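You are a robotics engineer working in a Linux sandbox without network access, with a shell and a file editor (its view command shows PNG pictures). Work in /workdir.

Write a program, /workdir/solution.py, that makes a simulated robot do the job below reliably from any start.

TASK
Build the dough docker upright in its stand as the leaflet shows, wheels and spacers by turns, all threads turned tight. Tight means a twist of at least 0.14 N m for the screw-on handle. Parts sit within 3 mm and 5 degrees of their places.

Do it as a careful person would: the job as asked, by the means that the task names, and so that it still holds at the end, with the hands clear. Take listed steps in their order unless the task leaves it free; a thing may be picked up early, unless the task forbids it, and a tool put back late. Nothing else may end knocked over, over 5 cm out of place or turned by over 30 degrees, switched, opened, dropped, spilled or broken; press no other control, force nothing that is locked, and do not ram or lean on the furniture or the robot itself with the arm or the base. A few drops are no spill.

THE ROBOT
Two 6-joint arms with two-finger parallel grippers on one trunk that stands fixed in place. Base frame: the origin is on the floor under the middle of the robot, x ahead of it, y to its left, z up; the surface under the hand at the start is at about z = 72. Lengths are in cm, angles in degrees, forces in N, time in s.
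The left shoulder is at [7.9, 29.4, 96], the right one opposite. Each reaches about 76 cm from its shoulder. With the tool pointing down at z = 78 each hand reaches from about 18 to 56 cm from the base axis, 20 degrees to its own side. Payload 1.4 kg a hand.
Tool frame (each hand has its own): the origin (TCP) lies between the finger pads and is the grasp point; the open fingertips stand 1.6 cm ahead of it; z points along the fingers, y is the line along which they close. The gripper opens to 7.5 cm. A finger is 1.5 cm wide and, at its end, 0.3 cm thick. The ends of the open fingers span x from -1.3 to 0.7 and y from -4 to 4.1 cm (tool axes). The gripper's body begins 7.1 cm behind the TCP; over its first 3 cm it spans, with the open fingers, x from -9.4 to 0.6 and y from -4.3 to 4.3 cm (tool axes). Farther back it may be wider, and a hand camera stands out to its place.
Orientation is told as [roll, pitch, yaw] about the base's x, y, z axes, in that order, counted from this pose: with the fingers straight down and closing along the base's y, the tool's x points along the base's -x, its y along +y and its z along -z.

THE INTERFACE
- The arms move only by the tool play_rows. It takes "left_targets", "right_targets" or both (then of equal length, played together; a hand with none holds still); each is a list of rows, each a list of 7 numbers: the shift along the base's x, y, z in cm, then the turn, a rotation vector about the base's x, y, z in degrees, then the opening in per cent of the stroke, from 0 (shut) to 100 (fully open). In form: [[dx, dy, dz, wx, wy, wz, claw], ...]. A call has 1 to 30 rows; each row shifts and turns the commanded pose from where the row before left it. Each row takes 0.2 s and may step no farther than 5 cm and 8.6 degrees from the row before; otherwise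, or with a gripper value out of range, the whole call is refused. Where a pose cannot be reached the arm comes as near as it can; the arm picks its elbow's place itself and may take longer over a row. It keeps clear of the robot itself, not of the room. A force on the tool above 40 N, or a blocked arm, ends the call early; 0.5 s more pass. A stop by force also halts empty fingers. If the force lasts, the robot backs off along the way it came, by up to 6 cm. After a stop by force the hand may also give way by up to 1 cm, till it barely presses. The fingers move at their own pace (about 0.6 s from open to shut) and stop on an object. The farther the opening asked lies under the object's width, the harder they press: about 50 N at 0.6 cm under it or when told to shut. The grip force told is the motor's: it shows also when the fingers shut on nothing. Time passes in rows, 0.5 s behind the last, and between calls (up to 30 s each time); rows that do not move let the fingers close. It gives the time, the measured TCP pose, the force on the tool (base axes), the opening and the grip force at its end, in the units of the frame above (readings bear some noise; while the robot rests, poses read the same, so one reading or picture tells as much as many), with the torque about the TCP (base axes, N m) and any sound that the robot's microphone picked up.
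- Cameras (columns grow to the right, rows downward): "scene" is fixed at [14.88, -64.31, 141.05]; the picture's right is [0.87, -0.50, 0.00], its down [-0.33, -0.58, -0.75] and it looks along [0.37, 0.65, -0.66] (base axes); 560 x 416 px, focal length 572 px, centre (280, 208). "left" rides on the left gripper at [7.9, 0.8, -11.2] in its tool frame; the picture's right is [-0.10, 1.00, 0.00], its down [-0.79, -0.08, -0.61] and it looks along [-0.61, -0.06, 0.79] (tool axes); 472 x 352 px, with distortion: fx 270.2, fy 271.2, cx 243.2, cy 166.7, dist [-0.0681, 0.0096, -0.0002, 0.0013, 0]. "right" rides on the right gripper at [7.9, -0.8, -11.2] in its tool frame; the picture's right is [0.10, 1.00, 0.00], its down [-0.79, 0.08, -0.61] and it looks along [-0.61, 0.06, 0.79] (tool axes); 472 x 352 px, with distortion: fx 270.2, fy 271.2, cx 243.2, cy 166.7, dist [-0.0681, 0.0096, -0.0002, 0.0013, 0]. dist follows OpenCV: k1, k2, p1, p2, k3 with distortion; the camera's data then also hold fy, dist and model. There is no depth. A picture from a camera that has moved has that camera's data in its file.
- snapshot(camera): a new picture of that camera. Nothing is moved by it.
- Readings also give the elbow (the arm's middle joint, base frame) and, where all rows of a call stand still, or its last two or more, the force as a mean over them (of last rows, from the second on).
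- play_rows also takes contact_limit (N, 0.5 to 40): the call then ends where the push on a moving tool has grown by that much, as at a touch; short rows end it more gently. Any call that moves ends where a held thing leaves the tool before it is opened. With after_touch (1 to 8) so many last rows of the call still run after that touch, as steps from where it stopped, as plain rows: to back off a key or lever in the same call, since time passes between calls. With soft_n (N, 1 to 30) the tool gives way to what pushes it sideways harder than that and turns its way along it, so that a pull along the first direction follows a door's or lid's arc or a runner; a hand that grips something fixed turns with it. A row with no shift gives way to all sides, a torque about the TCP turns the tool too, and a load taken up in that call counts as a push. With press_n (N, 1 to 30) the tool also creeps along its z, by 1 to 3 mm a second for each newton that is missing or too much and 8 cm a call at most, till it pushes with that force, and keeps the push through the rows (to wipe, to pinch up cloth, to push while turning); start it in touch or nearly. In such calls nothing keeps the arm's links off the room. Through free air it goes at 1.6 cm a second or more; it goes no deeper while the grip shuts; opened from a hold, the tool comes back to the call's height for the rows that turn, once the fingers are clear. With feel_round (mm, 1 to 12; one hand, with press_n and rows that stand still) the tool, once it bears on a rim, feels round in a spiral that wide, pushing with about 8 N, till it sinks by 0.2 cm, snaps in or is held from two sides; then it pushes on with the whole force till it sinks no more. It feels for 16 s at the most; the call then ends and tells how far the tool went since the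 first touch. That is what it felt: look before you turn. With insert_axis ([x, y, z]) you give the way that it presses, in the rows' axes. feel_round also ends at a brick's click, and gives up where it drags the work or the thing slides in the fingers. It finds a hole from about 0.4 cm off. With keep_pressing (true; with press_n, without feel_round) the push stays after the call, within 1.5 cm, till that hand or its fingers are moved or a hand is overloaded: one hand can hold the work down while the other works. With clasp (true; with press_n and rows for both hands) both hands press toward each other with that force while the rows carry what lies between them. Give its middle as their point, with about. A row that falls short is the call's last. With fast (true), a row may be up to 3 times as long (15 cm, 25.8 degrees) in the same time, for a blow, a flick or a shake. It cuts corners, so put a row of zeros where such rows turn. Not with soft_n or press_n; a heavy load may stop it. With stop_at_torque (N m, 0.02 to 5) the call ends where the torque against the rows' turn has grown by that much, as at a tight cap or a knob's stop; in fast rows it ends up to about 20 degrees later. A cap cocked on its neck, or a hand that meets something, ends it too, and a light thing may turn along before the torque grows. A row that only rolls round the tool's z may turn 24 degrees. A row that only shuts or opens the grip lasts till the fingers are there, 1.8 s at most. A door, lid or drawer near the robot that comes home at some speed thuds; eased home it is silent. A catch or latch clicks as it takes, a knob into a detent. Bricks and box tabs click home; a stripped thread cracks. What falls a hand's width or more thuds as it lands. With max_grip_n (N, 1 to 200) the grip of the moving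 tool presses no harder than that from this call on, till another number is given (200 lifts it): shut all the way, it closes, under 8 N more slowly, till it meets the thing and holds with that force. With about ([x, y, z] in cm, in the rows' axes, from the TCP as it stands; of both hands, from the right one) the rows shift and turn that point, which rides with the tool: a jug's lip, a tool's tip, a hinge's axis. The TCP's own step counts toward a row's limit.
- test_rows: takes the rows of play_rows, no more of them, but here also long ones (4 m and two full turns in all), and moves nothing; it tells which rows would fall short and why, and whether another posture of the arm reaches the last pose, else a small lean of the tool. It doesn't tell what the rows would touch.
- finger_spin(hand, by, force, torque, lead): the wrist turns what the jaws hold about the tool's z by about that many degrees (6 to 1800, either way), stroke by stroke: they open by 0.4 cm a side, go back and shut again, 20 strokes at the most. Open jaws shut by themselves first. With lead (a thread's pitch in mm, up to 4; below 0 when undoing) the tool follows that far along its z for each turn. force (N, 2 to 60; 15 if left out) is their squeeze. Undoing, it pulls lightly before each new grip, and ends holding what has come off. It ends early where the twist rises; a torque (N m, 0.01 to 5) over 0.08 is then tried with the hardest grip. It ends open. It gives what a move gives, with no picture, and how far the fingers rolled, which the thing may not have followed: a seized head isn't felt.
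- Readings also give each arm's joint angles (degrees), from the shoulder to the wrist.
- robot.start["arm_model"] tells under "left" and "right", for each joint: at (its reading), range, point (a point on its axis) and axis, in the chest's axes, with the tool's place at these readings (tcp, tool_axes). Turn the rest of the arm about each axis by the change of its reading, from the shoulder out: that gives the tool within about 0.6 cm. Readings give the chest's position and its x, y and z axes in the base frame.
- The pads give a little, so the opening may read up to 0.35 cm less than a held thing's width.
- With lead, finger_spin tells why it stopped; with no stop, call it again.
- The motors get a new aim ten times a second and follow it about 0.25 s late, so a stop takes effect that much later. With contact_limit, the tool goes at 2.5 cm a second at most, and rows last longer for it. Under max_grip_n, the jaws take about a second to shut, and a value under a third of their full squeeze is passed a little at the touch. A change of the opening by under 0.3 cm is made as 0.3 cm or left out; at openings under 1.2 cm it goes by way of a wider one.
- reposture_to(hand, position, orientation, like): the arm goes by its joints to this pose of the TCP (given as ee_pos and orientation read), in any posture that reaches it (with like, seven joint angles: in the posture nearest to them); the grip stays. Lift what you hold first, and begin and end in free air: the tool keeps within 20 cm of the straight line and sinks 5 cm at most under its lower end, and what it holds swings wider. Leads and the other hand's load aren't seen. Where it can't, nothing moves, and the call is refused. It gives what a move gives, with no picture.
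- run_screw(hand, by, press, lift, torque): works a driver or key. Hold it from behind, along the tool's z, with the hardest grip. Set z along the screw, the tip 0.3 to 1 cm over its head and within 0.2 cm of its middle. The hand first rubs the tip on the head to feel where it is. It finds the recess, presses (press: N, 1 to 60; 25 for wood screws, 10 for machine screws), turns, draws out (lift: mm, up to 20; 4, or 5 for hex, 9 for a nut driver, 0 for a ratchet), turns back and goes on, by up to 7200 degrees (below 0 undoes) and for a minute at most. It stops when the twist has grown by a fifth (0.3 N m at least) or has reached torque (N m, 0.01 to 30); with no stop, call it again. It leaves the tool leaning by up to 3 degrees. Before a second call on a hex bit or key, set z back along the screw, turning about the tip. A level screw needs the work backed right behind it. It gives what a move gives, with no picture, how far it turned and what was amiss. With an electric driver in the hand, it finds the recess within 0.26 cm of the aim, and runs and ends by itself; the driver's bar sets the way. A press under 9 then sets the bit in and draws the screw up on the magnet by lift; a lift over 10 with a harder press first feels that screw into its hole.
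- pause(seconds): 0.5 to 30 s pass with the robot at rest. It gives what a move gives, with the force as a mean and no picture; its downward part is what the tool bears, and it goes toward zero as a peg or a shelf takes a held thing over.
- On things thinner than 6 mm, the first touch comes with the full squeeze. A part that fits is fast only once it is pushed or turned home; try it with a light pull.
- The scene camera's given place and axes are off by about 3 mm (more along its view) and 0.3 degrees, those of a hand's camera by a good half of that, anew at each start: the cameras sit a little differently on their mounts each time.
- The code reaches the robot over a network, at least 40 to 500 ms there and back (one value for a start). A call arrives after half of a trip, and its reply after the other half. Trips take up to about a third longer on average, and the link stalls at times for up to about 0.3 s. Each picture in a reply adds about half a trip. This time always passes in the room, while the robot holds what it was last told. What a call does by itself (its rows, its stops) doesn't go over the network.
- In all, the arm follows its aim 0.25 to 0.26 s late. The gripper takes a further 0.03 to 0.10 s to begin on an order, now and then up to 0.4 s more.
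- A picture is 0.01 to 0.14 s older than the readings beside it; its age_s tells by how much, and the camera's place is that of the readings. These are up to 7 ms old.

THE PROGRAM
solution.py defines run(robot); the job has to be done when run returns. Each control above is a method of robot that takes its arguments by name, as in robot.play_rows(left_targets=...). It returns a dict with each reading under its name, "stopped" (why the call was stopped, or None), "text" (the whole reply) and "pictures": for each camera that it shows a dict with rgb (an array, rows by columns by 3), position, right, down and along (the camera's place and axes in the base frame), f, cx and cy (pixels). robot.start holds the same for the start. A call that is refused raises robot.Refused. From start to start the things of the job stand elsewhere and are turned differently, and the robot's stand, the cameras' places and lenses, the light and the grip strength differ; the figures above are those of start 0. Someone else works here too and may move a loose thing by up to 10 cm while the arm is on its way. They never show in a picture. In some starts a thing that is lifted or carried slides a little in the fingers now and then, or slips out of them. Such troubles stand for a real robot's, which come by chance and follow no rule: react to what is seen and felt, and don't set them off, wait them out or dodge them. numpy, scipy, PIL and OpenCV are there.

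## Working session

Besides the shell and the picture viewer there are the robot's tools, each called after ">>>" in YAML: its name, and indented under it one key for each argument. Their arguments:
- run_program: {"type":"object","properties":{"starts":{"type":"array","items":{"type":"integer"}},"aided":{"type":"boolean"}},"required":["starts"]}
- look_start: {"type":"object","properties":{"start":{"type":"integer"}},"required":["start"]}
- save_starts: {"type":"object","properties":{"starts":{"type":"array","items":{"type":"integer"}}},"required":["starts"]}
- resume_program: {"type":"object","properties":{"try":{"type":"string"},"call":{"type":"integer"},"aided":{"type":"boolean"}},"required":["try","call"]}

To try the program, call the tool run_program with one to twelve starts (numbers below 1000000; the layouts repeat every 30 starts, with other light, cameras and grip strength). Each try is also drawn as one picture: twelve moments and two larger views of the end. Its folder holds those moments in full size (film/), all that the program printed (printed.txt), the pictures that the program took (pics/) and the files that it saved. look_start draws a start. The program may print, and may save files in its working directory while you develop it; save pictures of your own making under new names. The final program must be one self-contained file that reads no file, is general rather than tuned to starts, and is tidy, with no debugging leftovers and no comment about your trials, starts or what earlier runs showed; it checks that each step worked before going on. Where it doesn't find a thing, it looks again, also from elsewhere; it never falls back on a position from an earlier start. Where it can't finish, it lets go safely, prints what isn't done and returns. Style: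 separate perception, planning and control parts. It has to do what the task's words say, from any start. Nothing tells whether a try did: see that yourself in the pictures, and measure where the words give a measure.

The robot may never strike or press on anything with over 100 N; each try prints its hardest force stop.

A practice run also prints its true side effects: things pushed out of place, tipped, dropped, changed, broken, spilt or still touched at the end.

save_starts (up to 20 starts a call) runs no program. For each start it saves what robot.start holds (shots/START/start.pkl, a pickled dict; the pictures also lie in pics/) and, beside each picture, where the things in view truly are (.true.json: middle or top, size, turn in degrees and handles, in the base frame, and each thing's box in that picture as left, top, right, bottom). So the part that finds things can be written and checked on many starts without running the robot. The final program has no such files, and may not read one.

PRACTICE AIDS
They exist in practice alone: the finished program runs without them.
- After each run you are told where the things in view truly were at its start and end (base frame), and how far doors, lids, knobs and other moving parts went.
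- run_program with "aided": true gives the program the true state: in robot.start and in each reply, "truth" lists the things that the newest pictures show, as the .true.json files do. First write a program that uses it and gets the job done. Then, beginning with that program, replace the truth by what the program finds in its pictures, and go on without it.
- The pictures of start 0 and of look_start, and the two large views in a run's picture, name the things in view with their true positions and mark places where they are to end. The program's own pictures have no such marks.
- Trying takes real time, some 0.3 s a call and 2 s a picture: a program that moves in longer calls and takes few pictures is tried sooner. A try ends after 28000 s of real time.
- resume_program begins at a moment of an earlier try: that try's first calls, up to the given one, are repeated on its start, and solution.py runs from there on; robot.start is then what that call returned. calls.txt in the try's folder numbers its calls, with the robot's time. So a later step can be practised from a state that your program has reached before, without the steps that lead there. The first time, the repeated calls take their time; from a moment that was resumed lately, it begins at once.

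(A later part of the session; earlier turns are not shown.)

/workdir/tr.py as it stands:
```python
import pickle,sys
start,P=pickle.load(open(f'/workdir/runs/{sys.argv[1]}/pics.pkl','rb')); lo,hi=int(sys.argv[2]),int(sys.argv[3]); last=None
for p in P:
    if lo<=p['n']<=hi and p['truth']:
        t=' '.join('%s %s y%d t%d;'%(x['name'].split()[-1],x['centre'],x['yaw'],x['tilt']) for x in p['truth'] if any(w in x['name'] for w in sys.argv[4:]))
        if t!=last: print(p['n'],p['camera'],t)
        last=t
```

View /workdir/v/a.png

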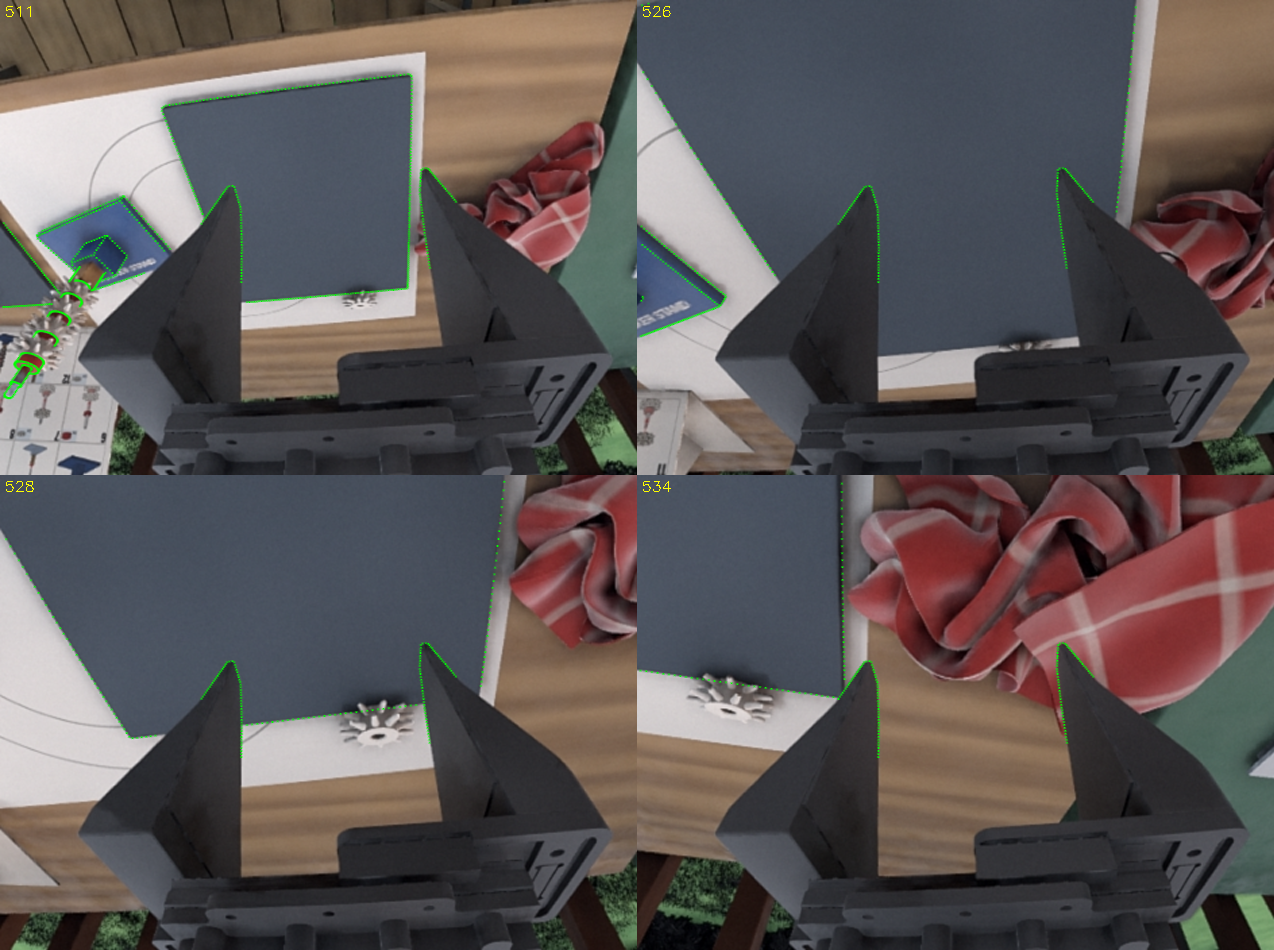

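```bash
cd /workdir && awk '$1>=73 && $1<=125' runs/029_start140/log.txt | grep -v 'see.*board\|see.*stand' | cut -c1-140 | head -70; python3 tr.py 029_start140 73 110 wheel | cut -c1-200
```

```text
  73  129.6   go visit right [ 29.76 -32.96 101.21] miss [-0.24  0.04  0.21] F [ 3.9 -0.1  1.8] Tz 0.03 w 3.98
  73  129.6 STEP wheel 0
  73  129.6 VIEWS wheel
  73  129.6 PICK wheel 3 left cost 0.51 [49.63 21.48 73.91] slope 0 tilt 31 
  74  134.9   go visit left [48.8  21.45 79.81] miss [-0.09 -0.15 -0.07] F [0.  0.9 1.7] Tz -0.09 w 7.21
  75  134.9    see left wheel 0 ok 0.59/0.58 len 574 share 1.00 surp 0 [ 0.06 -0.17 -0.09  0.64 -0.18  0.32]
  75  134.9    see left wheel 3 ok 0.79 len 735 share 1.00 surp 1 [ 0.05  0.   -0.07  0.02 -0.03  0.09]
  76  138.2   go straight left [48.8 21.7 78.2] miss [-0.13  0.11 -0.16] F [ 0.8 -0.6  0.8] Tz 0.0 w 7.21
  77  139.2   go straight left [48.83 21.63 76.32] miss [-0.1   0.04 -0.04] F [-3.   1.3  2.2] Tz 0.02 w 7.21
  78  139.2    see left wheel 3 ok 0.80 len 757 share 1.00 surp 4 [ 0.07  0.12  0.07  0.   -0.08  0.02]
  79  140.4   go straight left [48.9  21.51 75.13] miss [-0.02 -0.08 -0.03] F [-4.3  1.   2.4] Tz -0.03 w 7.21
  80  141.3   go trim left [48.98 21.46 74.94] miss [ 0.08 -0.05  0.07] F [-2.7  1.4  1.9] Tz -0.04 w 7.21
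  81  141.3    see left wheel 3 ok 0.75/0.75 len 743 share 1.00 surp 0 [-0.02 -0.12  0.07 -0.1  -0.21 -0.09]
  82  143.9   grip left True 5.34
  83  145.3   go straight left [49.25 21.55 80.02] miss [ 0.11 -0.06  0.09] F [ 1.1 -0.5 -3.6] Tz 0.0 w 5.34
  84  145.3    see left wheel 3 ok 0.76 len 687 share 0.92 surp 0 [ 0.12  0.01  0.01 -0.14 -0.18  0.34]
  84  145.3 HELD wheel 3 [ 0.12 -0.01 -0.01  0.15 -0.12 -0.07] [-0.8  -0.4   0.05 -0.39 -0.44 -0.88]
  84  145.3 PRESENT
  84  145.3 SAY the wheel cannot be brought to its seat as it is held.
  84  145.3 LAY_DOWN left wheel 3
  85  148.3   go visit left [38.38 18.12 79.91] miss [-0.01 -0.09 -0.02] F [ 2.5 -1.6 -0.9] Tz 0.07 w 5.34
  86  148.3    see left spindle ok 0.69/0.71 len 131 share 0.28 surp 2 [-0.09  0.02  0.04  0.12 -1.51  0.74]
  86  148.3    see left wheel 0 NO 0.37/0.00 len 48 share 0.11 surp 0 [-0.01  0.    0.02  0.02 -0.01  0.  ]
  86  148.3    see left wheel 1 ok 0.58/0.58 len 631 share 1.00 surp 0 [-0.03 -0.   -0.02  0.73  0.34 -0.02]
  86  148.3    see left wheel 2 ok 0.82 len 380 share 0.47 surp 6 [ 0.04  0.06 -0.07 -0.24 -0.41  0.34]
  86  148.3    see left wheel 3 ok 0.78 len 688 share 0.92 surp 1 [-0.02  0.01  0.01  0.2  -0.   -0.07]
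  86  148.3    see left spacer 1 NO 0.68 len 29 share 0.47 surp 0 [ 0.03  0.04 -0.03  0.02  0.02  0.02]
  86  148.3    see left handle ok 0.65/0.69 len 132 share 0.79 surp 3 [ 0.09 -0.12 -0.35  8.41 -2.73  0.97]
  87  152.0   go straight left [38.46 18.26 75.43] miss [0.07 0.05 0.1 ] F [-0.5 -0.8  1.8] Tz -0.01 w 5.34
  88  153.4   go lower left [38.08 18.37 74.88] miss [ 0.03 -0.04  0.14] F [-2.2  0.4  4. ] Tz 0.04 w 5.34
  90  156.0   go straight left [38.23 18.37 80.04] miss [ 0.12 -0.03  0.14] F [-0.2 -0.2 -1.8] Tz 0.01 w 7.45
  91  156.0    see left left ok 0.90 len 224 share 1.00 surp 3 [-0.05 -0.    0.06 -0.    0.06 -0.05]
  91  156.0    see left wheel 0 NO 0.44/0.42 len 390 share 1.00 surp 0 [ 0.06 -0.08 -0.01  0.03 -0.01 -0.01]
  91  156.0    see left wheel 1 ok 0.59/0.59 len 632 share 1.00 surp 0 [-0.05  0.08  0.01  0.32  0.37  0.03]
  91  156.0    see left wheel 2 ok 0.79 len 422 share 0.53 surp 3 [-0.    0.08  0.   -0.09 -0.17  0.16]
  91  156.0    see left wheel 3 ok 0.79 len 748 share 1.00 surp 0 [-0.02  0.02 -0.01  0.06  0.06 -0.19]
  91  156.0    see left spacer 1 NO 0.51 len 32 share 0.50 surp 0 [ 0.09 -0.12 -0.06  0.02  0.02  0.01]
  91  156.0    see left handle ok 0.65/0.70 len 127 share 0.76 surp 3 [-0.22 -0.3  -0.36  7.73 -3.49 -0.8 ]
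  91  156.0 VIEWS wheel
  91  156.0 PICK wheel 3 left cost 0.69 [38.65 18.15 73.9 ] slope 0 tilt 31 
  92  160.1   go visit left [37.98 18.32 79.86] miss [ 0.05 -0.07 -0.01] F [ 3.2 -1.3 -0.8] Tz 0.05 w 7.45
  93  160.1    see left left ok 0.91 len 224 share 1.00 surp 3 [-0.04 -0.01  0.06  0.02  0.06 -0.05]
  93  160.1    see left wheel 0 NO 0.43/0.44 len 378 share 1.00 surp 1 [ 0.06 -0.11  0.01  0.04  0.08 -0.04]
  93  160.1    see left wheel 1 ok 0.58/0.59 len 607 share 1.00 surp 0 [ 0.02 -0.07 -0.03  0.18  0.31 -0.19]
  93  160.1    see left wheel 2 ok 0.79 len 454 share 0.58 surp 1 [ 0.05  0.02 -0.02 -0.01 -0.05 -0.04]
  93  160.1    see left wheel 3 ok 0.78 len 739 share 1.00 surp 0 [-0.02 -0.    0.02 -0.07 -0.04 -0.06]
  93  160.1    see left spacer 1 NO 0.64 len 28 share 0.46 surp 0 [ 0.05 -0.07 -0.03  0.01  0.02  0.  ]
  93  160.1    see left handle ok 0.66/0.70 len 130 share 0.78 surp 3 [-0.04 -0.07 -0.26  8.8  -2.91 -0.08]
  94  164.5   go straight left [37.85 18.26 78.4 ] miss [-0.06 -0.12  0.03] F [-0.6  0.3  2.7] Tz 0.04 w 7.45
  95  165.5   go straight left [37.88 18.39 76.35] miss [-0.04  0.   -0.03] F [-0.3 -0.9  1.7] Tz 0.06 w 7.45
  96  165.5    see left wheel 3 ok 0.77 len 759 share 1.00 surp 1 [ 0.03  0.03 -0.02 -0.01  0.14  0.11]
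  97  166.7   go straight left [37.83 18.47 75.15] miss [-0.09  0.08 -0.02] F [-0.7  0.3  2.1] Tz 0.0 w 7.45
  98  167.6   go trim left [37.83 18.49 74.81] miss [-0.11  0.06 -0.06] F [-1.4 -0.8  1.8] Tz 0.0 w 7.45
  99  168.5   go trim left [37.95 18.44 74.84] miss [ 0.01 -0.01 -0.01] F [ 0.8 -0.7  2. ] Tz -0.03 w 7.45
 100  168.5    see left wheel 3 ok 0.77 len 741 share 1.00 surp 2 [-0.05 -0.04  0.01  0.12 -0.07  0.04]
 101  170.4   grip left True 5.34
 102  171.9   go straight left [38.08 18.58 79.85] miss [0.06 0.03 0.02] F [-0.8 -0.7 -2.4] Tz 0.03 w 5.34
 103  171.9    see left wheel 3 ok 0.73/0.73 len 690 share 0.93 surp 0 [0.05 0.17 0.   0.1  0.07 0.17]
 103  171.9 HELD wheel 3 [ 0.02 -0.01 -0.07  0.14  0.21  0.19] [-0.75 -0.4   0.01 -0.29 -0.42 -1.04]
 103  171.9 PRESENT
 103  171.9 SAY the wheel cannot be brought to its seat as it is held.
 103  171.9 LAY_DOWN left wheel 3
 104  173.7   go visit left [38.62 18.21 80.  ] miss [ 0.29 -0.01  0.17] F [-2.2  0.5  0.9] Tz -0.04 w 5.34
 105  173.7    see left spindle ok 0.80 len 206 share 0.43 surp 1 [-0.03  0.03 -0.   -0.07 -0.04  1.57]
 105  173.7    see left wheel 1 ok 0.58/0.59 len 638 share 1.00 surp 0 [-0.02 -0.01 -0.02  0.73  0.29 -0.07]
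 105  173.7    see left wheel 2 ok 0.81 len 364 share 0.45 surp 2 [ 0.02  0.02 -0.04 -0.09 -0.23  0.16]
 105  173.7    see left wheel 3 ok 0.75/0.76 len 681 share 0.93 surp 0 [ 0.04 -0.01 -0.02  0.08 -0.2   0.09]
 105  173.7    see left spacer 1 NO 0.60 len 34 share 0.53 surp 0 [-0.04  0.15  0.04  0.02  0.01  0.01]
 105  173.7    see left handle ok 0.58/0.65 len 122 share 0.73 surp 4 [-0.35 -0.58 -0.45  7.44 -3.91 -0.11]
 106  177.5   go straight left [38.22 18.14 75.03] miss [-0.1  -0.09 -0.21] F [-0.4  0.9  2.9] Tz -0.07 w 5.34
75 left wheel [37.1, 9.1, 73.5] y115 t19; wheel [38.5, 28.2, 73.9] y-143 t0; wheel [62.4, 29.9, 73.6] y60 t22; wheel [49.0, 21.1, 73.9] y153 t0; wheel [49.1, 10.0, 73.7] y50 t26; board [45.5, 24.0, 72
84 left wheel [37.1, 9.1, 73.5] y115 t19; wheel [38.5, 28.2, 73.9] y-143 t0; wheel [62.4, 29.9, 73.6] y60 t22; wheel [49.2, 21.1, 78.9] y153 t0; wheel [49.1, 10.0, 73.7] y50 t26; board [45.5, 24.0, 72
86 left wheel [37.1, 9.1, 73.5] y115 t19; wheel [38.5, 28.2, 73.9] y-143 t0; wheel [62.4, 29.9, 73.6] y60 t22; wheel [38.3, 17.7, 78.9] y143 t0; wheel [49.1, 10.0, 73.7] y50 t26; board [45.5, 24.0, 72
91 left wheel [37.1, 9.1, 73.5] y115 t19; wheel [38.5, 28.2, 73.9] y-143 t0; wheel [62.4, 29.9, 73.6] y60 t22; wheel [38.1, 17.8, 73.9] y144 t0; wheel [49.1, 10.0, 73.7] y50 t26; board [45.5, 24.0, 72
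103 left wheel [37.1, 9.1, 73.5] y115 t19; wheel [38.5, 28.2, 73.9] y-143 t0; wheel [62.4, 29.9, 73.6] y60 t22; wheel [38.1, 18.0, 78.9] y144 t0; wheel [49.1, 10.0, 73.7] y50 t26; board [45.5, 24.0, 7
105 left wheel [37.1, 9.1, 73.5] y115 t19; wheel [38.5, 28.2, 73.9] y-143 t0; wheel [62.4, 29.9, 73.6] y60 t22; wheel [38.7, 17.8, 79.1] y144 t0; wheel [49.1, 10.0, 73.7] y50 t26; board [45.5, 24.0, 7
110 left wheel [37.1, 9.1, 73.5] y115 t19; wheel [38.5, 28.2, 73.9] y-143 t0; wheel [62.4, 29.9, 73.6] y60 t22; wheel [38.3, 17.7, 73.9] y144 t0; wheel [49.1, 10.0, 73.7] y50 t26; board [45.5, 24.0, 7
```

```bash
cd /workdir && awk '$1>=453 && $1<=560' runs/029_start128/log.txt | grep -v 'see.*board\|see.*stand\|see' | cut -c1-140 | head -100; grep 'OFF engage' runs/029_start128/log.txt | tail -9
```

```text
 453  575.6   go visit left [ 29.9   32.96 101.04] miss [-0.1  -0.04  0.04] F [ 1.3 -0.2 -0.4] Tz 0.04 w 6.9
 453  575.6 STEP handle 9
 453  575.6 VIEWS handle
 453  575.6 PICK handle right cost 2.37 [ 32.66 -20.21  74.26] slope 0 tilt 0 
 454  580.7   go visit right [ 32.87 -21.15  80.02] miss [-0.16 -0.12  0.06] F [-1.  -1.2  1.3] Tz -0.07 w 4.18
 456  582.2   go straight right [ 32.98 -21.04  78.38] miss [-0.05 -0.02 -0.08] F [1.2 0.  1.1] Tz 0.02 w 4.18
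 457  583.2   go straight right [ 32.97 -21.02  76.47] miss [-0.06  0.01  0.  ] F [ 0.2 -0.3  1.6] Tz 0.0 w 4.18
 459  584.5   go straight right [ 33.02 -20.99  75.23] miss [-0.01  0.03 -0.04] F [2.9 0.8 0.2] Tz 0.03 w 4.18
 460  585.6   go trim right [ 33.   -20.99  74.98] miss [-0.02 -0.    0.02] F [0.2 0.1 1.6] Tz 0.02 w 4.18
 462  587.0   grip right True 2.32
 463  588.4   go straight right [ 32.93 -21.06  79.69] miss [-0.03 -0.01 -0.3 ] F [-0.8 -0.1 -2.5] Tz -0.02 w 2.32
 464  588.4 HELD handle [-0.05 -0.02  0.16 -0.3   0.35  0.1 ] [-0.73 -0.4   0.51 -0.24 -0.12 -3.39]
 464  588.4 PRESENT
 465  595.3   go visit right [ 37.62   1.14 100.16] miss [ 0.09 -0.06 -0.45] F [1.5 1.7 0.4] Tz 0.01 w 2.32
 467  601.7   go visit left [28.67  4.02 97.27] miss [-0.03 -0.07  0.24] F [-0.8  0.5  2.2] Tz -0.07 w 7.5
 468  601.7 ENGAGE
 469  603.2   go straight right [37.59  0.38 97.73] miss [ 0.04 -0.14 -0.28] F [0.8 0.7 0.6] Tz -0.01 w 2.32
 470  604.0   go trim right [37.49  0.59 97.71] miss [-0.07  0.08 -0.02] F [ 0.3 -0.9  2.5] Tz 0.02 w 2.32
 471  604.8   go trim right [37.69  0.4  97.73] miss [ 0.12 -0.11  0.02] F [-0.1 -0.3  0.1] Tz -0.01 w 2.32
 472  605.6   go trim right [37.38  0.52 97.77] miss [-0.14  0.01  0.04] F [-1.4 -0.3  0.8] Tz -0.04 w 2.32
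 473  606.4   go trim right [37.4   0.53 97.76] miss [-0.11 -0.   -0.  ] F [ 0.2 -2.   0.8] Tz 0.02 w 2.32
 475  606.4  OFF keep_in_sight [-0.25  0.03  0.1 ] tilt 1.4 yaw 27.0 [0.04 0.03 0.02]
 476  608.2   go trim right [37.34  0.88 97.79] miss [-0.34 -0.06 -0.02] F [ 3.1  0.4 -2.9] Tz 0.06 w 2.32
 477  609.0   go trim right [37.55  0.98 97.75] miss [-0.15  0.07 -0.02] F [ 0.9 -0.1 -2. ] Tz 0.05 w 2.32
 478  609.8   go trim right [37.76  0.87 97.74] miss [ 0.08 -0.07 -0.  ] F [ 1.3  0.8 -1.8] Tz 0.04 w 2.32
 479  610.6   go trim right [37.61  0.99 97.73] miss [-0.08  0.05 -0.02] F [2.4 0.  0.7] Tz -0.01 w 2.32
 481  610.6  OFF keep_in_sight [ 0.16 -0.12  0.04] tilt 1.8 yaw 36.4 [0.04 0.02 0.02]
 482  612.3   go trim right [37.55  0.73 97.83] miss [-0.1  -0.23  0.  ] F [ 0.2  0.8 -1.7] Tz 0.0 w 2.32
 483  613.1   go trim right [37.63  0.94 97.8 ] miss [-0.03 -0.03 -0.01] F [ 0.9 -0.9 -1.7] Tz 0.0 w 2.32
 485  613.1  OFF keep_in_sight [ 0.11 -0.14  0.19] tilt 1.9 yaw 42.0 [0.04 0.02 0.02]
 486  614.8   go trim right [37.67  0.85 98.11] miss [ 0.01 -0.12  0.32] F [ 2.1  1.1 -0.9] Tz 0.0 w 2.32
 487  615.6   go trim right [37.6   0.99 97.78] miss [-0.06  0.03 -0.05] F [-0.5 -0.7  1.7] Tz -0.01 w 2.32
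 488  616.5   go trim right [37.58  1.03 97.78] miss [-0.06  0.04  0.  ] F [ 1.5 -1.5  0.9] Tz 0.01 w 2.32
 489  617.3   go trim right [37.76  0.92 97.65] miss [ 0.12 -0.05 -0.14] F [-0.6  0.1  1.7] Tz 0.03 w 2.32
 491  617.3  OFF keep_in_sight [ 0.18 -0.1   0.04] tilt 2.0 yaw 37.2 [0.04 0.02 0.02]
 492  618.9   go trim right [37.51  0.91 97.72] miss [-0.16 -0.05 -0.12] F [ 2.2  1.1 -3.4] Tz -0.04 w 2.32
 493  619.7   go trim right [37.48  1.07 97.97] miss [-0.16  0.11  0.13] F [ 3.4  1.  -2.6] Tz 0.05 w 2.32
 494  620.5   go trim right [37.64  0.94 97.87] miss [-0.   -0.02  0.03] F [-1.2 -1.   1.5] Tz 0.0 w 2.32
 496  620.5  OFF keep_in_sight [ 0.15 -0.13  0.28] tilt 1.6 yaw 43.1 [0.03 0.02 0.02]
 497  622.1   go trim right [37.53  0.89 97.92] miss [-0.13 -0.06  0.04] F [-0.9  0.6  0.3] Tz -0.02 w 2.32
 498  622.9   go trim right [37.54  1.06 97.79] miss [-0.11  0.11 -0.12] F [ 0.4 -0.7  0. ] Tz 0.03 w 2.32
 499  623.7   go trim right [37.69  0.9  97.78] miss [ 0.05 -0.06 -0.02] F [-1.3 -1.   1. ] Tz 0.01 w 2.32
 501  623.7  OFF keep_in_sight [ 0.15 -0.17  0.11] tilt 1.8 yaw 44.8 [0.03 0.02 0.02]
 502  625.4   go trim right [37.54  0.79 97.79] miss [-0.12 -0.15 -0.05] F [ 0.3  1.2 -2.5] Tz -0.05 w 2.32
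 503  626.3   go trim right [37.6   1.02 98.15] miss [-0.06  0.08  0.38] F [ 0.9  0.9 -2.6] Tz 0.02 w 2.32
 504  627.1   go trim right [37.74  0.84 97.88] miss [ 0.07 -0.09  0.04] F [-0.6  0.   0.8] Tz -0.02 w 2.32
 505  627.9   go trim right [37.56  1.02 97.85] miss [-0.09  0.09 -0.03] F [-0.1  0.2  1.3] Tz -0.04 w 2.32
 507  627.9  OFF keep_in_sight [ 0.09 -0.26  0.19] tilt 1.8 yaw 38.2 [0.03 0.02 0.02]
 508  630.0   go lower right [37.93  0.97 97.65] miss [-0.02 -0.04  0.81] F [-1.5 -1.7  2.7] Tz -0.03 w 2.32
 510  630.0  OFF engage [ 0.07 -0.26  0.04] tilt 0.7 yaw -17.6 [0.05 0.02 0.02]
 511  631.6   go straight right [37.79  0.86 98.6 ] miss [ 0.02 -0.16  0.02] F [-0.8  0.5 -3. ] Tz -0.06 w 2.32
 513  631.6  OFF engage [ 0.24 -0.18  0.9 ] tilt 0.8 yaw -26.4 [0.05 0.03 0.03]
 514  633.1   go straight right [37.79  0.91 98.18] miss [0.12 0.06 0.1 ] F [1.3 1.5 0.1] Tz 0.0 w 2.32
 515  633.9   go trim right [37.64  0.9  97.99] miss [-0.05  0.04 -0.04] F [-0.6  0.4  0.3] Tz -0.06 w 2.32
 517  633.9  OFF keep_in_sight [ 0.25 -0.06  0.34] tilt 0.5 yaw 10.3 [0.04 0.02 0.02]
 518  635.3   go trim right [37.53  0.67 97.83] miss [-0.14 -0.2  -0.09] F [-1.7  0.6  0.8] Tz -0.04 w 2.32
 519  636.1   go trim right [37.57  0.93 97.79] miss [-0.1   0.07 -0.14] F [ 0.8  0.3 -2.2] Tz 0.02 w 2.32
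 520  636.9   go trim right [37.67  0.79 97.95] miss [ 0.01 -0.08  0.03] F [ 1.6  0.3 -2.6] Tz 0.04 w 2.32
 521  637.8   go trim right [37.62  0.95 98.08] miss [-0.05  0.08  0.13] F [ 3.5  1.4 -2.4] Tz 0.04 w 2.32
 523  637.8  OFF keep_in_sight [ 0.15 -0.23  0.4 ] tilt 0.7 yaw 23.2 [0.04 0.02 0.02]
 524  639.1   go trim right [37.52  0.75 98.1 ] miss [-0.14 -0.11  0.11] F [ 1.7  0.5 -2.2] Tz -0.04 w 2.32
 525  639.9   go trim right [37.6   0.86 98.04] miss [-0.06 -0.    0.07] F [ 0.1 -0.4  0.2] Tz 0.04 w 2.32
 527  639.9  OFF keep_in_sight [ 0.16 -0.09  0.47] tilt 0.8 yaw 22.5 [0.04 0.02 0.02]
 528  641.5   go trim right [37.6   0.66 98.06] miss [-0.07 -0.2   0.01] F [-0.8 -0.8  1. ] Tz -0.06 w 2.32
 529  642.3   go trim right [37.57  0.88 98.05] miss [-0.09  0.02 -0.01] F [1.  0.4 0.4] Tz 0.01 w 2.32
 530  643.1   go trim right [37.68  0.91 98.05] miss [0.04 0.03 0.  ] F [ 0.6 -0.3  1.2] Tz 0.05 w 2.32
 532  643.1  OFF keep_in_sight [ 0.22 -0.17  0.43] tilt 0.9 yaw 25.2 [0.04 0.02 0.02]
 533  644.5   go trim right [37.51  0.72 98.05] miss [-0.17 -0.13  0.03] F [-1.3 -0.7  0.4] Tz -0.02 w 2.32
 534  645.4   go trim right [37.53  0.91 97.99] miss [-0.14  0.06 -0.05] F [-1.8 -1.6  0.5] Tz 0.04 w 2.32
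 535  646.2   go trim right [37.76  0.75 97.91] miss [ 0.09 -0.1  -0.08] F [0.3 0.5 1.2] Tz 0.06 w 2.32
 536  647.1   go trim right [37.66  0.94 98.29] miss [0.01 0.1  0.28] F [ 2.3  1.  -0.1] Tz 0.04 w 2.32
 538  647.1  OFF keep_in_sight [ 0.25 -0.15  0.58] tilt 0.6 yaw 0.3 [0.04 0.02 0.02]
 539  648.7   go trim right [37.45  0.76 97.77] miss [-0.19 -0.08 -0.26] F [-2.6 -1.   1.2] Tz -0.04 w 2.32
 540  649.5   go trim right [37.61  0.96 97.92] miss [-0.03  0.13 -0.11] F [ 1.9  1.  -1.2] Tz 0.06 w 2.32
 541  650.3   go trim right [37.66  0.79 98.11] miss [ 0.03 -0.04  0.09] F [ 1.2  0.1 -2.3] Tz 0.0 w 2.32
 543  650.3  OFF keep_in_sight [ 0.2  -0.06  0.51] tilt 0.7 yaw 17.1 [0.03 0.02 0.02]
 544  651.8   go trim right [37.46  0.78 98.18] miss [-0.18 -0.06  0.09] F [ 0.5  0.8 -2.5] Tz -0.03 w 2.32
 545  652.6   go trim right [37.49  0.99 98.05] miss [-0.15  0.15  0.03] F [-2.6 -1.6  1.4] Tz 0.03 w 2.32
 546  653.5   go trim right [37.68  0.86 98.02] miss [ 0.04  0.03 -0.04] F [-1.6  0.3 -0.3] Tz 0.06 w 2.32
 548  653.5  OFF keep_in_sight [ 0.19 -0.13  0.44] tilt 0.8 yaw 20.6 [0.03 0.02 0.02]
 549  655.8   go lower right [37.84  0.93 97.64] miss [ 0.04 -0.11  0.81] F [-0.6  0.5  3.2] Tz -0.01 w 2.32
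 551  655.8  OFF engage [ 0.14 -0.19  0.05] tilt 0.9 yaw 41.2 [0.05 0.03 0.02]
 552  657.3   go straight right [37.78  0.92 98.31] miss [-0.07 -0.09 -0.27] F [ 2.9  0.2 -3.2] Tz 0.06 w 2.32
 554  657.3  OFF engage [ 0.19 -0.34  0.65] tilt 1.3 yaw -44.1 [0.04 0.02 0.02]
 555  658.8   go straight right [37.6   0.84 98.12] miss [0.   0.01 0.04] F [0.8 0.  0.4] Tz -0.05 w 2.32
 557  658.8  OFF keep_in_sight [ 0.17 -0.19  0.56] tilt 0.2 yaw 11.3 [0.04 0.02 0.02]
 558  660.1   go trim right [37.49  0.72 97.64] miss [-0.11 -0.1  -0.38] F [0.5 1.3 0.6] Tz -0.06 w 2.32
 559  661.1   go trim right [37.48  0.91 98.04] miss [-0.11  0.09  0.01] F [ 1.7  0.  -0.7] Tz 0.1 w 2.32
 560  661.9   go trim right [37.64  0.77 98.05] miss [ 0.07 -0.06  0.01] F [ 0.5  1.6 -1.6] Tz -0.02 w 2.32
 638  710.7  OFF engage [ 0.24 -0.1   0.04] tilt 1.1 yaw -30.4 [0.05 0.02 0.02]
 641  712.3  OFF engage [ 0.35 -0.14  0.84] tilt 0.8 yaw -17.4 [0.05 0.03 0.02]
 686  757.7  OFF engage [ 0.25 -0.14  0.06] tilt 1.0 yaw 4.0 [0.04 0.03 0.02]
 689  759.3  OFF engage [0.56 0.42 0.94] tilt 2.3 yaw -40.6 [0.05 0.03 0.03]
 728  785.2  OFF engage [ 0.25 -0.07  0.06] tilt 1.8 yaw -39.4 [0.05 0.03 0.02]
 731  786.8  OFF engage [ 0.11 -0.35  0.79] tilt 1.0 yaw 37.2 [0.05 0.03 0.02]
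 765  808.2  OFF engage [ 0.23 -0.2   0.04] tilt 0.3 yaw -18.4 [0.05 0.02 0.02]
 768  809.9  OFF engage [ 0.35 -0.1   1.02] tilt 0.7 yaw -1.4 [0.05 0.03 0.03]
 811  839.1  OFF engage [-0.06 -0.15 -0.44] tilt 1.2 yaw 1.4 [0.05 0.03 0.02]
```

```bash
cd /workdir && wc -l src/*.py && cat src/a_geometry.py src/b_kinematics.py
```

```text
   211 src/a_geometry.py
    90 src/b_kinematics.py
   254 src/d_edges.py
   148 src/e_models.py
   139 src/f_belief.py
   133 src/g_eyes.py
   215 src/g_finder.py
   286 src/h_planning.py
   175 src/i_control.py
    56 src/j_mover.py
    85 src/k_scout.py
   122 src/l_hands.py
   272 src/m_fitting.py
   163 src/n_job.py
  2349 total
import collections
import contextlib
import copy
import functools
import itertools

import cv2
import numpy as np
from scipy import ndimage
from scipy.spatial import ConvexHull
from scipy.spatial.transform import Rotation

# ======================================================================================
# Geometry. Lengths are in cm, angles in degrees, poses are 4 x 4 matrices.
# ======================================================================================

UP = np.array([0.0, 0.0, 1.0])
FINGERS_DOWN = np.diag([-1.0, 1.0, -1.0])


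def unit(v):
    v = np.asarray(v, float)
    return v / (np.linalg.norm(v, axis=-1, keepdims=True) + 1e-12)


def rotation(vector):
    return cv2.Rodrigues(np.radians(np.asarray(vector, float)))[0]


def rotation_vector(matrix):
    return Rotation.from_matrix(matrix[:3, :3]).as_rotvec(degrees=True)


def pose(position=(0, 0, 0), axes=None):
    result = np.eye(4)
    result[:3, 3] = position
    if axes is not None:
        result[:3, :3] = axes
    return result


def turn(x=0.0, y=0.0, z=0.0):
    return pose(axes=rotation([x, y, z]))


def shift(x=0.0, y=0.0, z=0.0):
    return pose([x, y, z])


def nudge(six):
    """A shift (first three numbers) and a turn (last three) as one pose."""
    return pose(six[:3], rotation(six[3:6]))


def nudge_of(p):
    return np.append(p[:3, 3], rotation_vector(p))


def step_between(a, b):
    """The shift and turn, in base axes, from one pose to another."""
    return np.append(b[:3, 3] - a[:3, 3], rotation_vector(b[:3, :3] @ a[:3, :3].T))


def inverse(p):
    return pose(-p[:3, :3].T @ p[:3, 3], p[:3, :3].T)


def carry(p, points):
    return np.asarray(points, float) @ p[:3, :3].T + p[:3, 3]


def skew(v):
    return np.array([[0, -v[2], v[1]], [v[2], 0, -v[0]], [-v[1], v[0], 0]])


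def adjoint(p):
    """The matrix that restates a small nudge in p's own axes in the axes that p is given in."""
    axes = p[:3, :3]
    return np.block([[axes, np.radians(skew(p[:3, 3]) @ axes)], [np.zeros((3, 3)), axes]])


def square_up(matrix):
    u, _, v = np.linalg.svd(np.asarray(matrix, float))
    return u @ v


def angle_between(a, b):
    return np.degrees(np.arccos(np.clip(unit(a) @ unit(b), -1, 1)))


def swing(a, b):
    """The shortest rotation that takes direction a to direction b."""
    return rotation(unit(np.cross(a, b)) * angle_between(a, b))


def spins(axis, angles):
    """Rotations about one axis by an array of angles."""
    k, a = skew(axis), np.radians(angles)[..., None, None]
    return np.eye(3) + np.sin(a) * k + (1 - np.cos(a)) * (k @ k)


def angle_about(axis, a, b):
    """The turn about axis that takes the directions a toward the directions b."""
    return np.degrees(np.arctan2(np.cross(a, b) @ axis, (a * b).sum(-1) - (a @ axis) * (b @ axis)))


def heading(v):
    return np.degrees(np.arctan2(v[1], v[0]))


def wrap(angle, period=360.0):
    return (angle + period / 2) % period - period / 2


class Solid:
    """A convex body, given by its corners. One without a material hides things, but shows no edges."""

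    def __init__(self, corners, material='plain', creases=True):
        self.corners = np.asarray(corners, float)
        self.material, self.creases = material, creases
        self.hull = ConvexHull(self.corners)
        self.planes = np.unique(self.hull.equations.round(5), axis=0)
        self.middle = self.corners.mean(0)
        self.radius = np.linalg.norm(self.corners - self.middle, axis=1).max()

    def moved(self, p):
        return Solid(carry(p, self.corners), self.material, self.creases)

    def edges(self):
        """Each edge with the normals of its two faces."""
        hull = self.hull
        for i, neighbours in enumerate(hull.neighbors):
            for k, j in enumerate(neighbours):
                if i < j and hull.equations[i, :3] @ hull.equations[j, :3] < 0.99999:
                    a, b = self.corners[np.delete(hull.simplices[i], k)]
                    yield a, b, hull.equations[i, :3], hull.equations[j, :3]

    def hides(self, points, eye, margin=0.0):
        """Which points have this body, grown by margin, between them and the eye."""
        start = points @ self.planes[:, :3].T + self.planes[:, 3] - margin
        rate = (self.planes[:, :3] @ eye + self.planes[:, 3] - margin) - start
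        rate = np.where(np.abs(rate) < 1e-9, 1e-9, rate)
        crossing = -start / rate
        enter = np.where(rate < 0, crossing, 0).max(axis=1)
        leave = np.where(rate > 0, crossing, 1).min(axis=1)
        return enter < leave

    def skin(self, spacing):
        """Points spread over the surface, about spacing apart."""
        points = []
        for triangle in self.corners[self.hull.simplices]:
            n = int(np.ceil(2 * np.ptp(triangle, axis=0).max() / spacing))
            points += [np.array([i, j, n - i - j]) @ triangle / n for i in range(n + 1) for j in range(n + 1 - i)]
        points = np.vstack([self.corners, points])
        first = np.unique(np.round(points / spacing), axis=0, return_index=True)[1]
        return points[np.union1d(first, np.arange(len(self.corners)))]


class Block:
    """An obstacle: a box of given half sizes, grown by a radius round its z (a cylinder if they are 0)."""

    def __init__(self, place, half, radius=0.0):
        self.place, self.half, self.radius = place, np.asarray(half, float), radius

    def moved(self, p):
        return Block(p @ self.place, self.half, self.radius)

    def distance(self, points):
        """The distance of points from the block; below 0 inside."""
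        x, y, z = np.moveaxis(np.abs((points - self.place[:3, 3]) @ self.place[:3, :3]) - self.half, -1, 0)
        side = np.hypot(np.maximum(x, 0), np.maximum(y, 0)) + np.minimum(np.maximum(x, y), 0) - self.radius
        return np.hypot(np.maximum(side, 0), np.maximum(z, 0)) + np.minimum(np.maximum(side, z), 0)


def box(length, width, bottom, top):
    return Block(shift(z=(bottom + top) / 2), [length / 2, width / 2, (top - bottom) / 2])


def drum(radius, bottom, top):
    return Block(shift(z=(bottom + top) / 2), [0, 0, (top - bottom) / 2], radius)


def rod(a, b, radius):
    return Block(pose((a + b) / 2, swing(UP, b - a)), [0, 0, (np.linalg.norm(b - a) + radius) / 2], radius)


def circle(radius, sides=32):
    a = np.arange(sides) * 2 * np.pi / sides
    return np.stack([np.cos(a), np.sin(a)], 1) * radius * 2 / (1 + np.cos(np.pi / sides))


def rectangle(length, width, corner=0.0):
    signs = np.array([[1, 1], [-1, 1], [-1, -1], [1, -1]])
    if not corner:
        return signs * [length / 2, width / 2]
    a = np.radians(np.arange(4)[:, None] * 90 + np.arange(5) * 22.5)
    centres = signs * [length / 2 - corner, width / 2 - corner]
    return (centres[:, None] + corner * np.stack([np.cos(a), np.sin(a)], 2)).reshape(-1, 2)


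def lift(outline, z):
    return np.column_stack([outline, np.full(len(outline), z)])


def stack(layers, material='plain', creases=True):
    """The convex body spanned by outlines at given heights."""
    return Solid(np.vstack([lift(outline, z) for outline, z in layers]), material, creases)


def prism(outline, bottom, top, material='plain', creases=True):
    return stack([(outline, bottom), (outline, top)], material, creases)


# ======================================================================================
# The robot's build: joints and gripper.
# ======================================================================================

HANDS = ('left', 'right')
JOINTS = [0, 1, 3, 4, 5, 6]
STROKE = 7.5


def other(hand):
    return HANDS[hand == 'left']


def side_of(hand):
    return 1 if hand == 'left' else -1


class Kinematics:
    """One arm: a turn about the vertical, three parallel pitch joints, a wrist yaw and a roll."""

    def __init__(self, model, chest):
        self.at, self.range = (np.array(model[key], float)[JOINTS] for key in ('at', 'range'))
        self.points = np.array(model['point'], float)[JOINTS] + chest
        self.axes = unit(np.array(model['axis'], float)[JOINTS])
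        self.tool = pose(np.add(model['tcp'], chest), square_up(np.transpose(model['tool_axes'])))
        self.wrist = self.points[4] + self.axes[4] * (self.axes[4] @ (self.points[5] - self.points[4]))

    def links(self, joints):
        """How each of the six links is moved from the model's posture, for arrays of joint angles."""
        turns = np.asarray(joints, float) - self.at
        moves, total = [], np.eye(4)
        for k in range(6):
            step = np.zeros(turns.shape[:-1] + (4, 4))
            step[..., :3, :3] = spins(self.axes[k], turns[..., k])
            step[..., :3, 3] = self.points[k] - step[..., :3, :3] @ self.points[k]
            step[..., 3, 3] = 1
            total = total @ step
            moves.append(total)
        return moves

    def forward(self, joints):
        return self.links(joints)[5] @ self.tool

    def screws(self, joints):
        """The nudge of the tool, in base axes about the base's origin, for one degree of each joint."""
        links = self.links(joints)
        axes = np.array([link[:3, :3] @ axis for link, axis in zip(links, self.axes)])
        points = np.array([carry(link, point) for link, point in zip(links, self.points)])
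        return np.vstack([np.radians(np.cross(points, axes)).T, axes.T])

    def skeleton(self, joints):
        """The places of shoulder, elbow, wrist pitch joint, wrist centre and wrist yaw motor."""
        links = self.links(joints)
        marks = zip((1, 2, 3, 3, 3), (*self.points[1:4], self.wrist, self.points[4]))
        return np.stack([links[k][..., :3, :3] @ point + links[k][..., :3, 3] for k, point in marks], axis=-2)

    def solve(self, tools):
        """The joint angles for tool poses; NaN where the arm is too short or too long."""
        moves = np.asarray(tools) @ inverse(self.tool)
        upright, pitch, _, _, yaw, roll = self.axes
        base, shoulder, elbow, hinge = self.points[:4]

        def turned(rotations, vectors):
            return (rotations @ vectors[..., None])[..., 0]

        wrist = moves[..., :3, :3] @ self.wrist + moves[..., :3, 3] - base
        outward = np.cross(pitch, UP)
        first = wrap(angle_about(upright, outward, wrist) + self.at[0]) - self.at[0]
        undo = spins(upright, -first)
        rest = undo @ moves[..., :3, :3]
        pointing = rest @ roll
        sense = np.sign(np.cross(yaw, pitch) @ roll)
        fifth = sense * (np.degrees(np.arccos(np.clip(pointing @ pitch, -1, 1))) - angle_between(roll, pitch))
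        total = angle_about(pitch, spins(yaw, fifth) @ roll, pointing)
        rolled = np.swapaxes(spins(pitch, total) @ spins(yaw, fifth), -1, -2) @ rest
        sixth = angle_about(roll, yaw, rolled @ yaw)
        target = turned(undo, wrist) + base - spins(pitch, total) @ (self.wrist - hinge) - shoulder
        upper, fore = elbow - shoulder, hinge - elbow
        cosine = ((target ** 2).sum(-1) - upper @ upper - fore @ fore) / (2 * np.sqrt(upper @ upper * (fore @ fore)))
        bend = np.degrees(np.arccos(np.where(np.abs(cosine) <= 1, cosine, np.nan)))
        third = bend - angle_about(pitch, upper, fore)
        second = angle_about(pitch, upper + spins(pitch, third) @ fore, target)
        return wrap(self.at + np.stack([first, second, third, total - second - third, fifth, sixth], axis=-1))

    def slack(self, joints, reserve=1.0):
        """How many degrees lie between each posture and the nearest joint limit, less a reserve near singular postures."""
        room = np.minimum(joints - self.range[:, 0], self.range[:, 1] - joints) - reserve * np.array([0, 0, 12, 0, 8, 0])
        return np.nan_to_num(room.min(-1), nan=-99.0)
```

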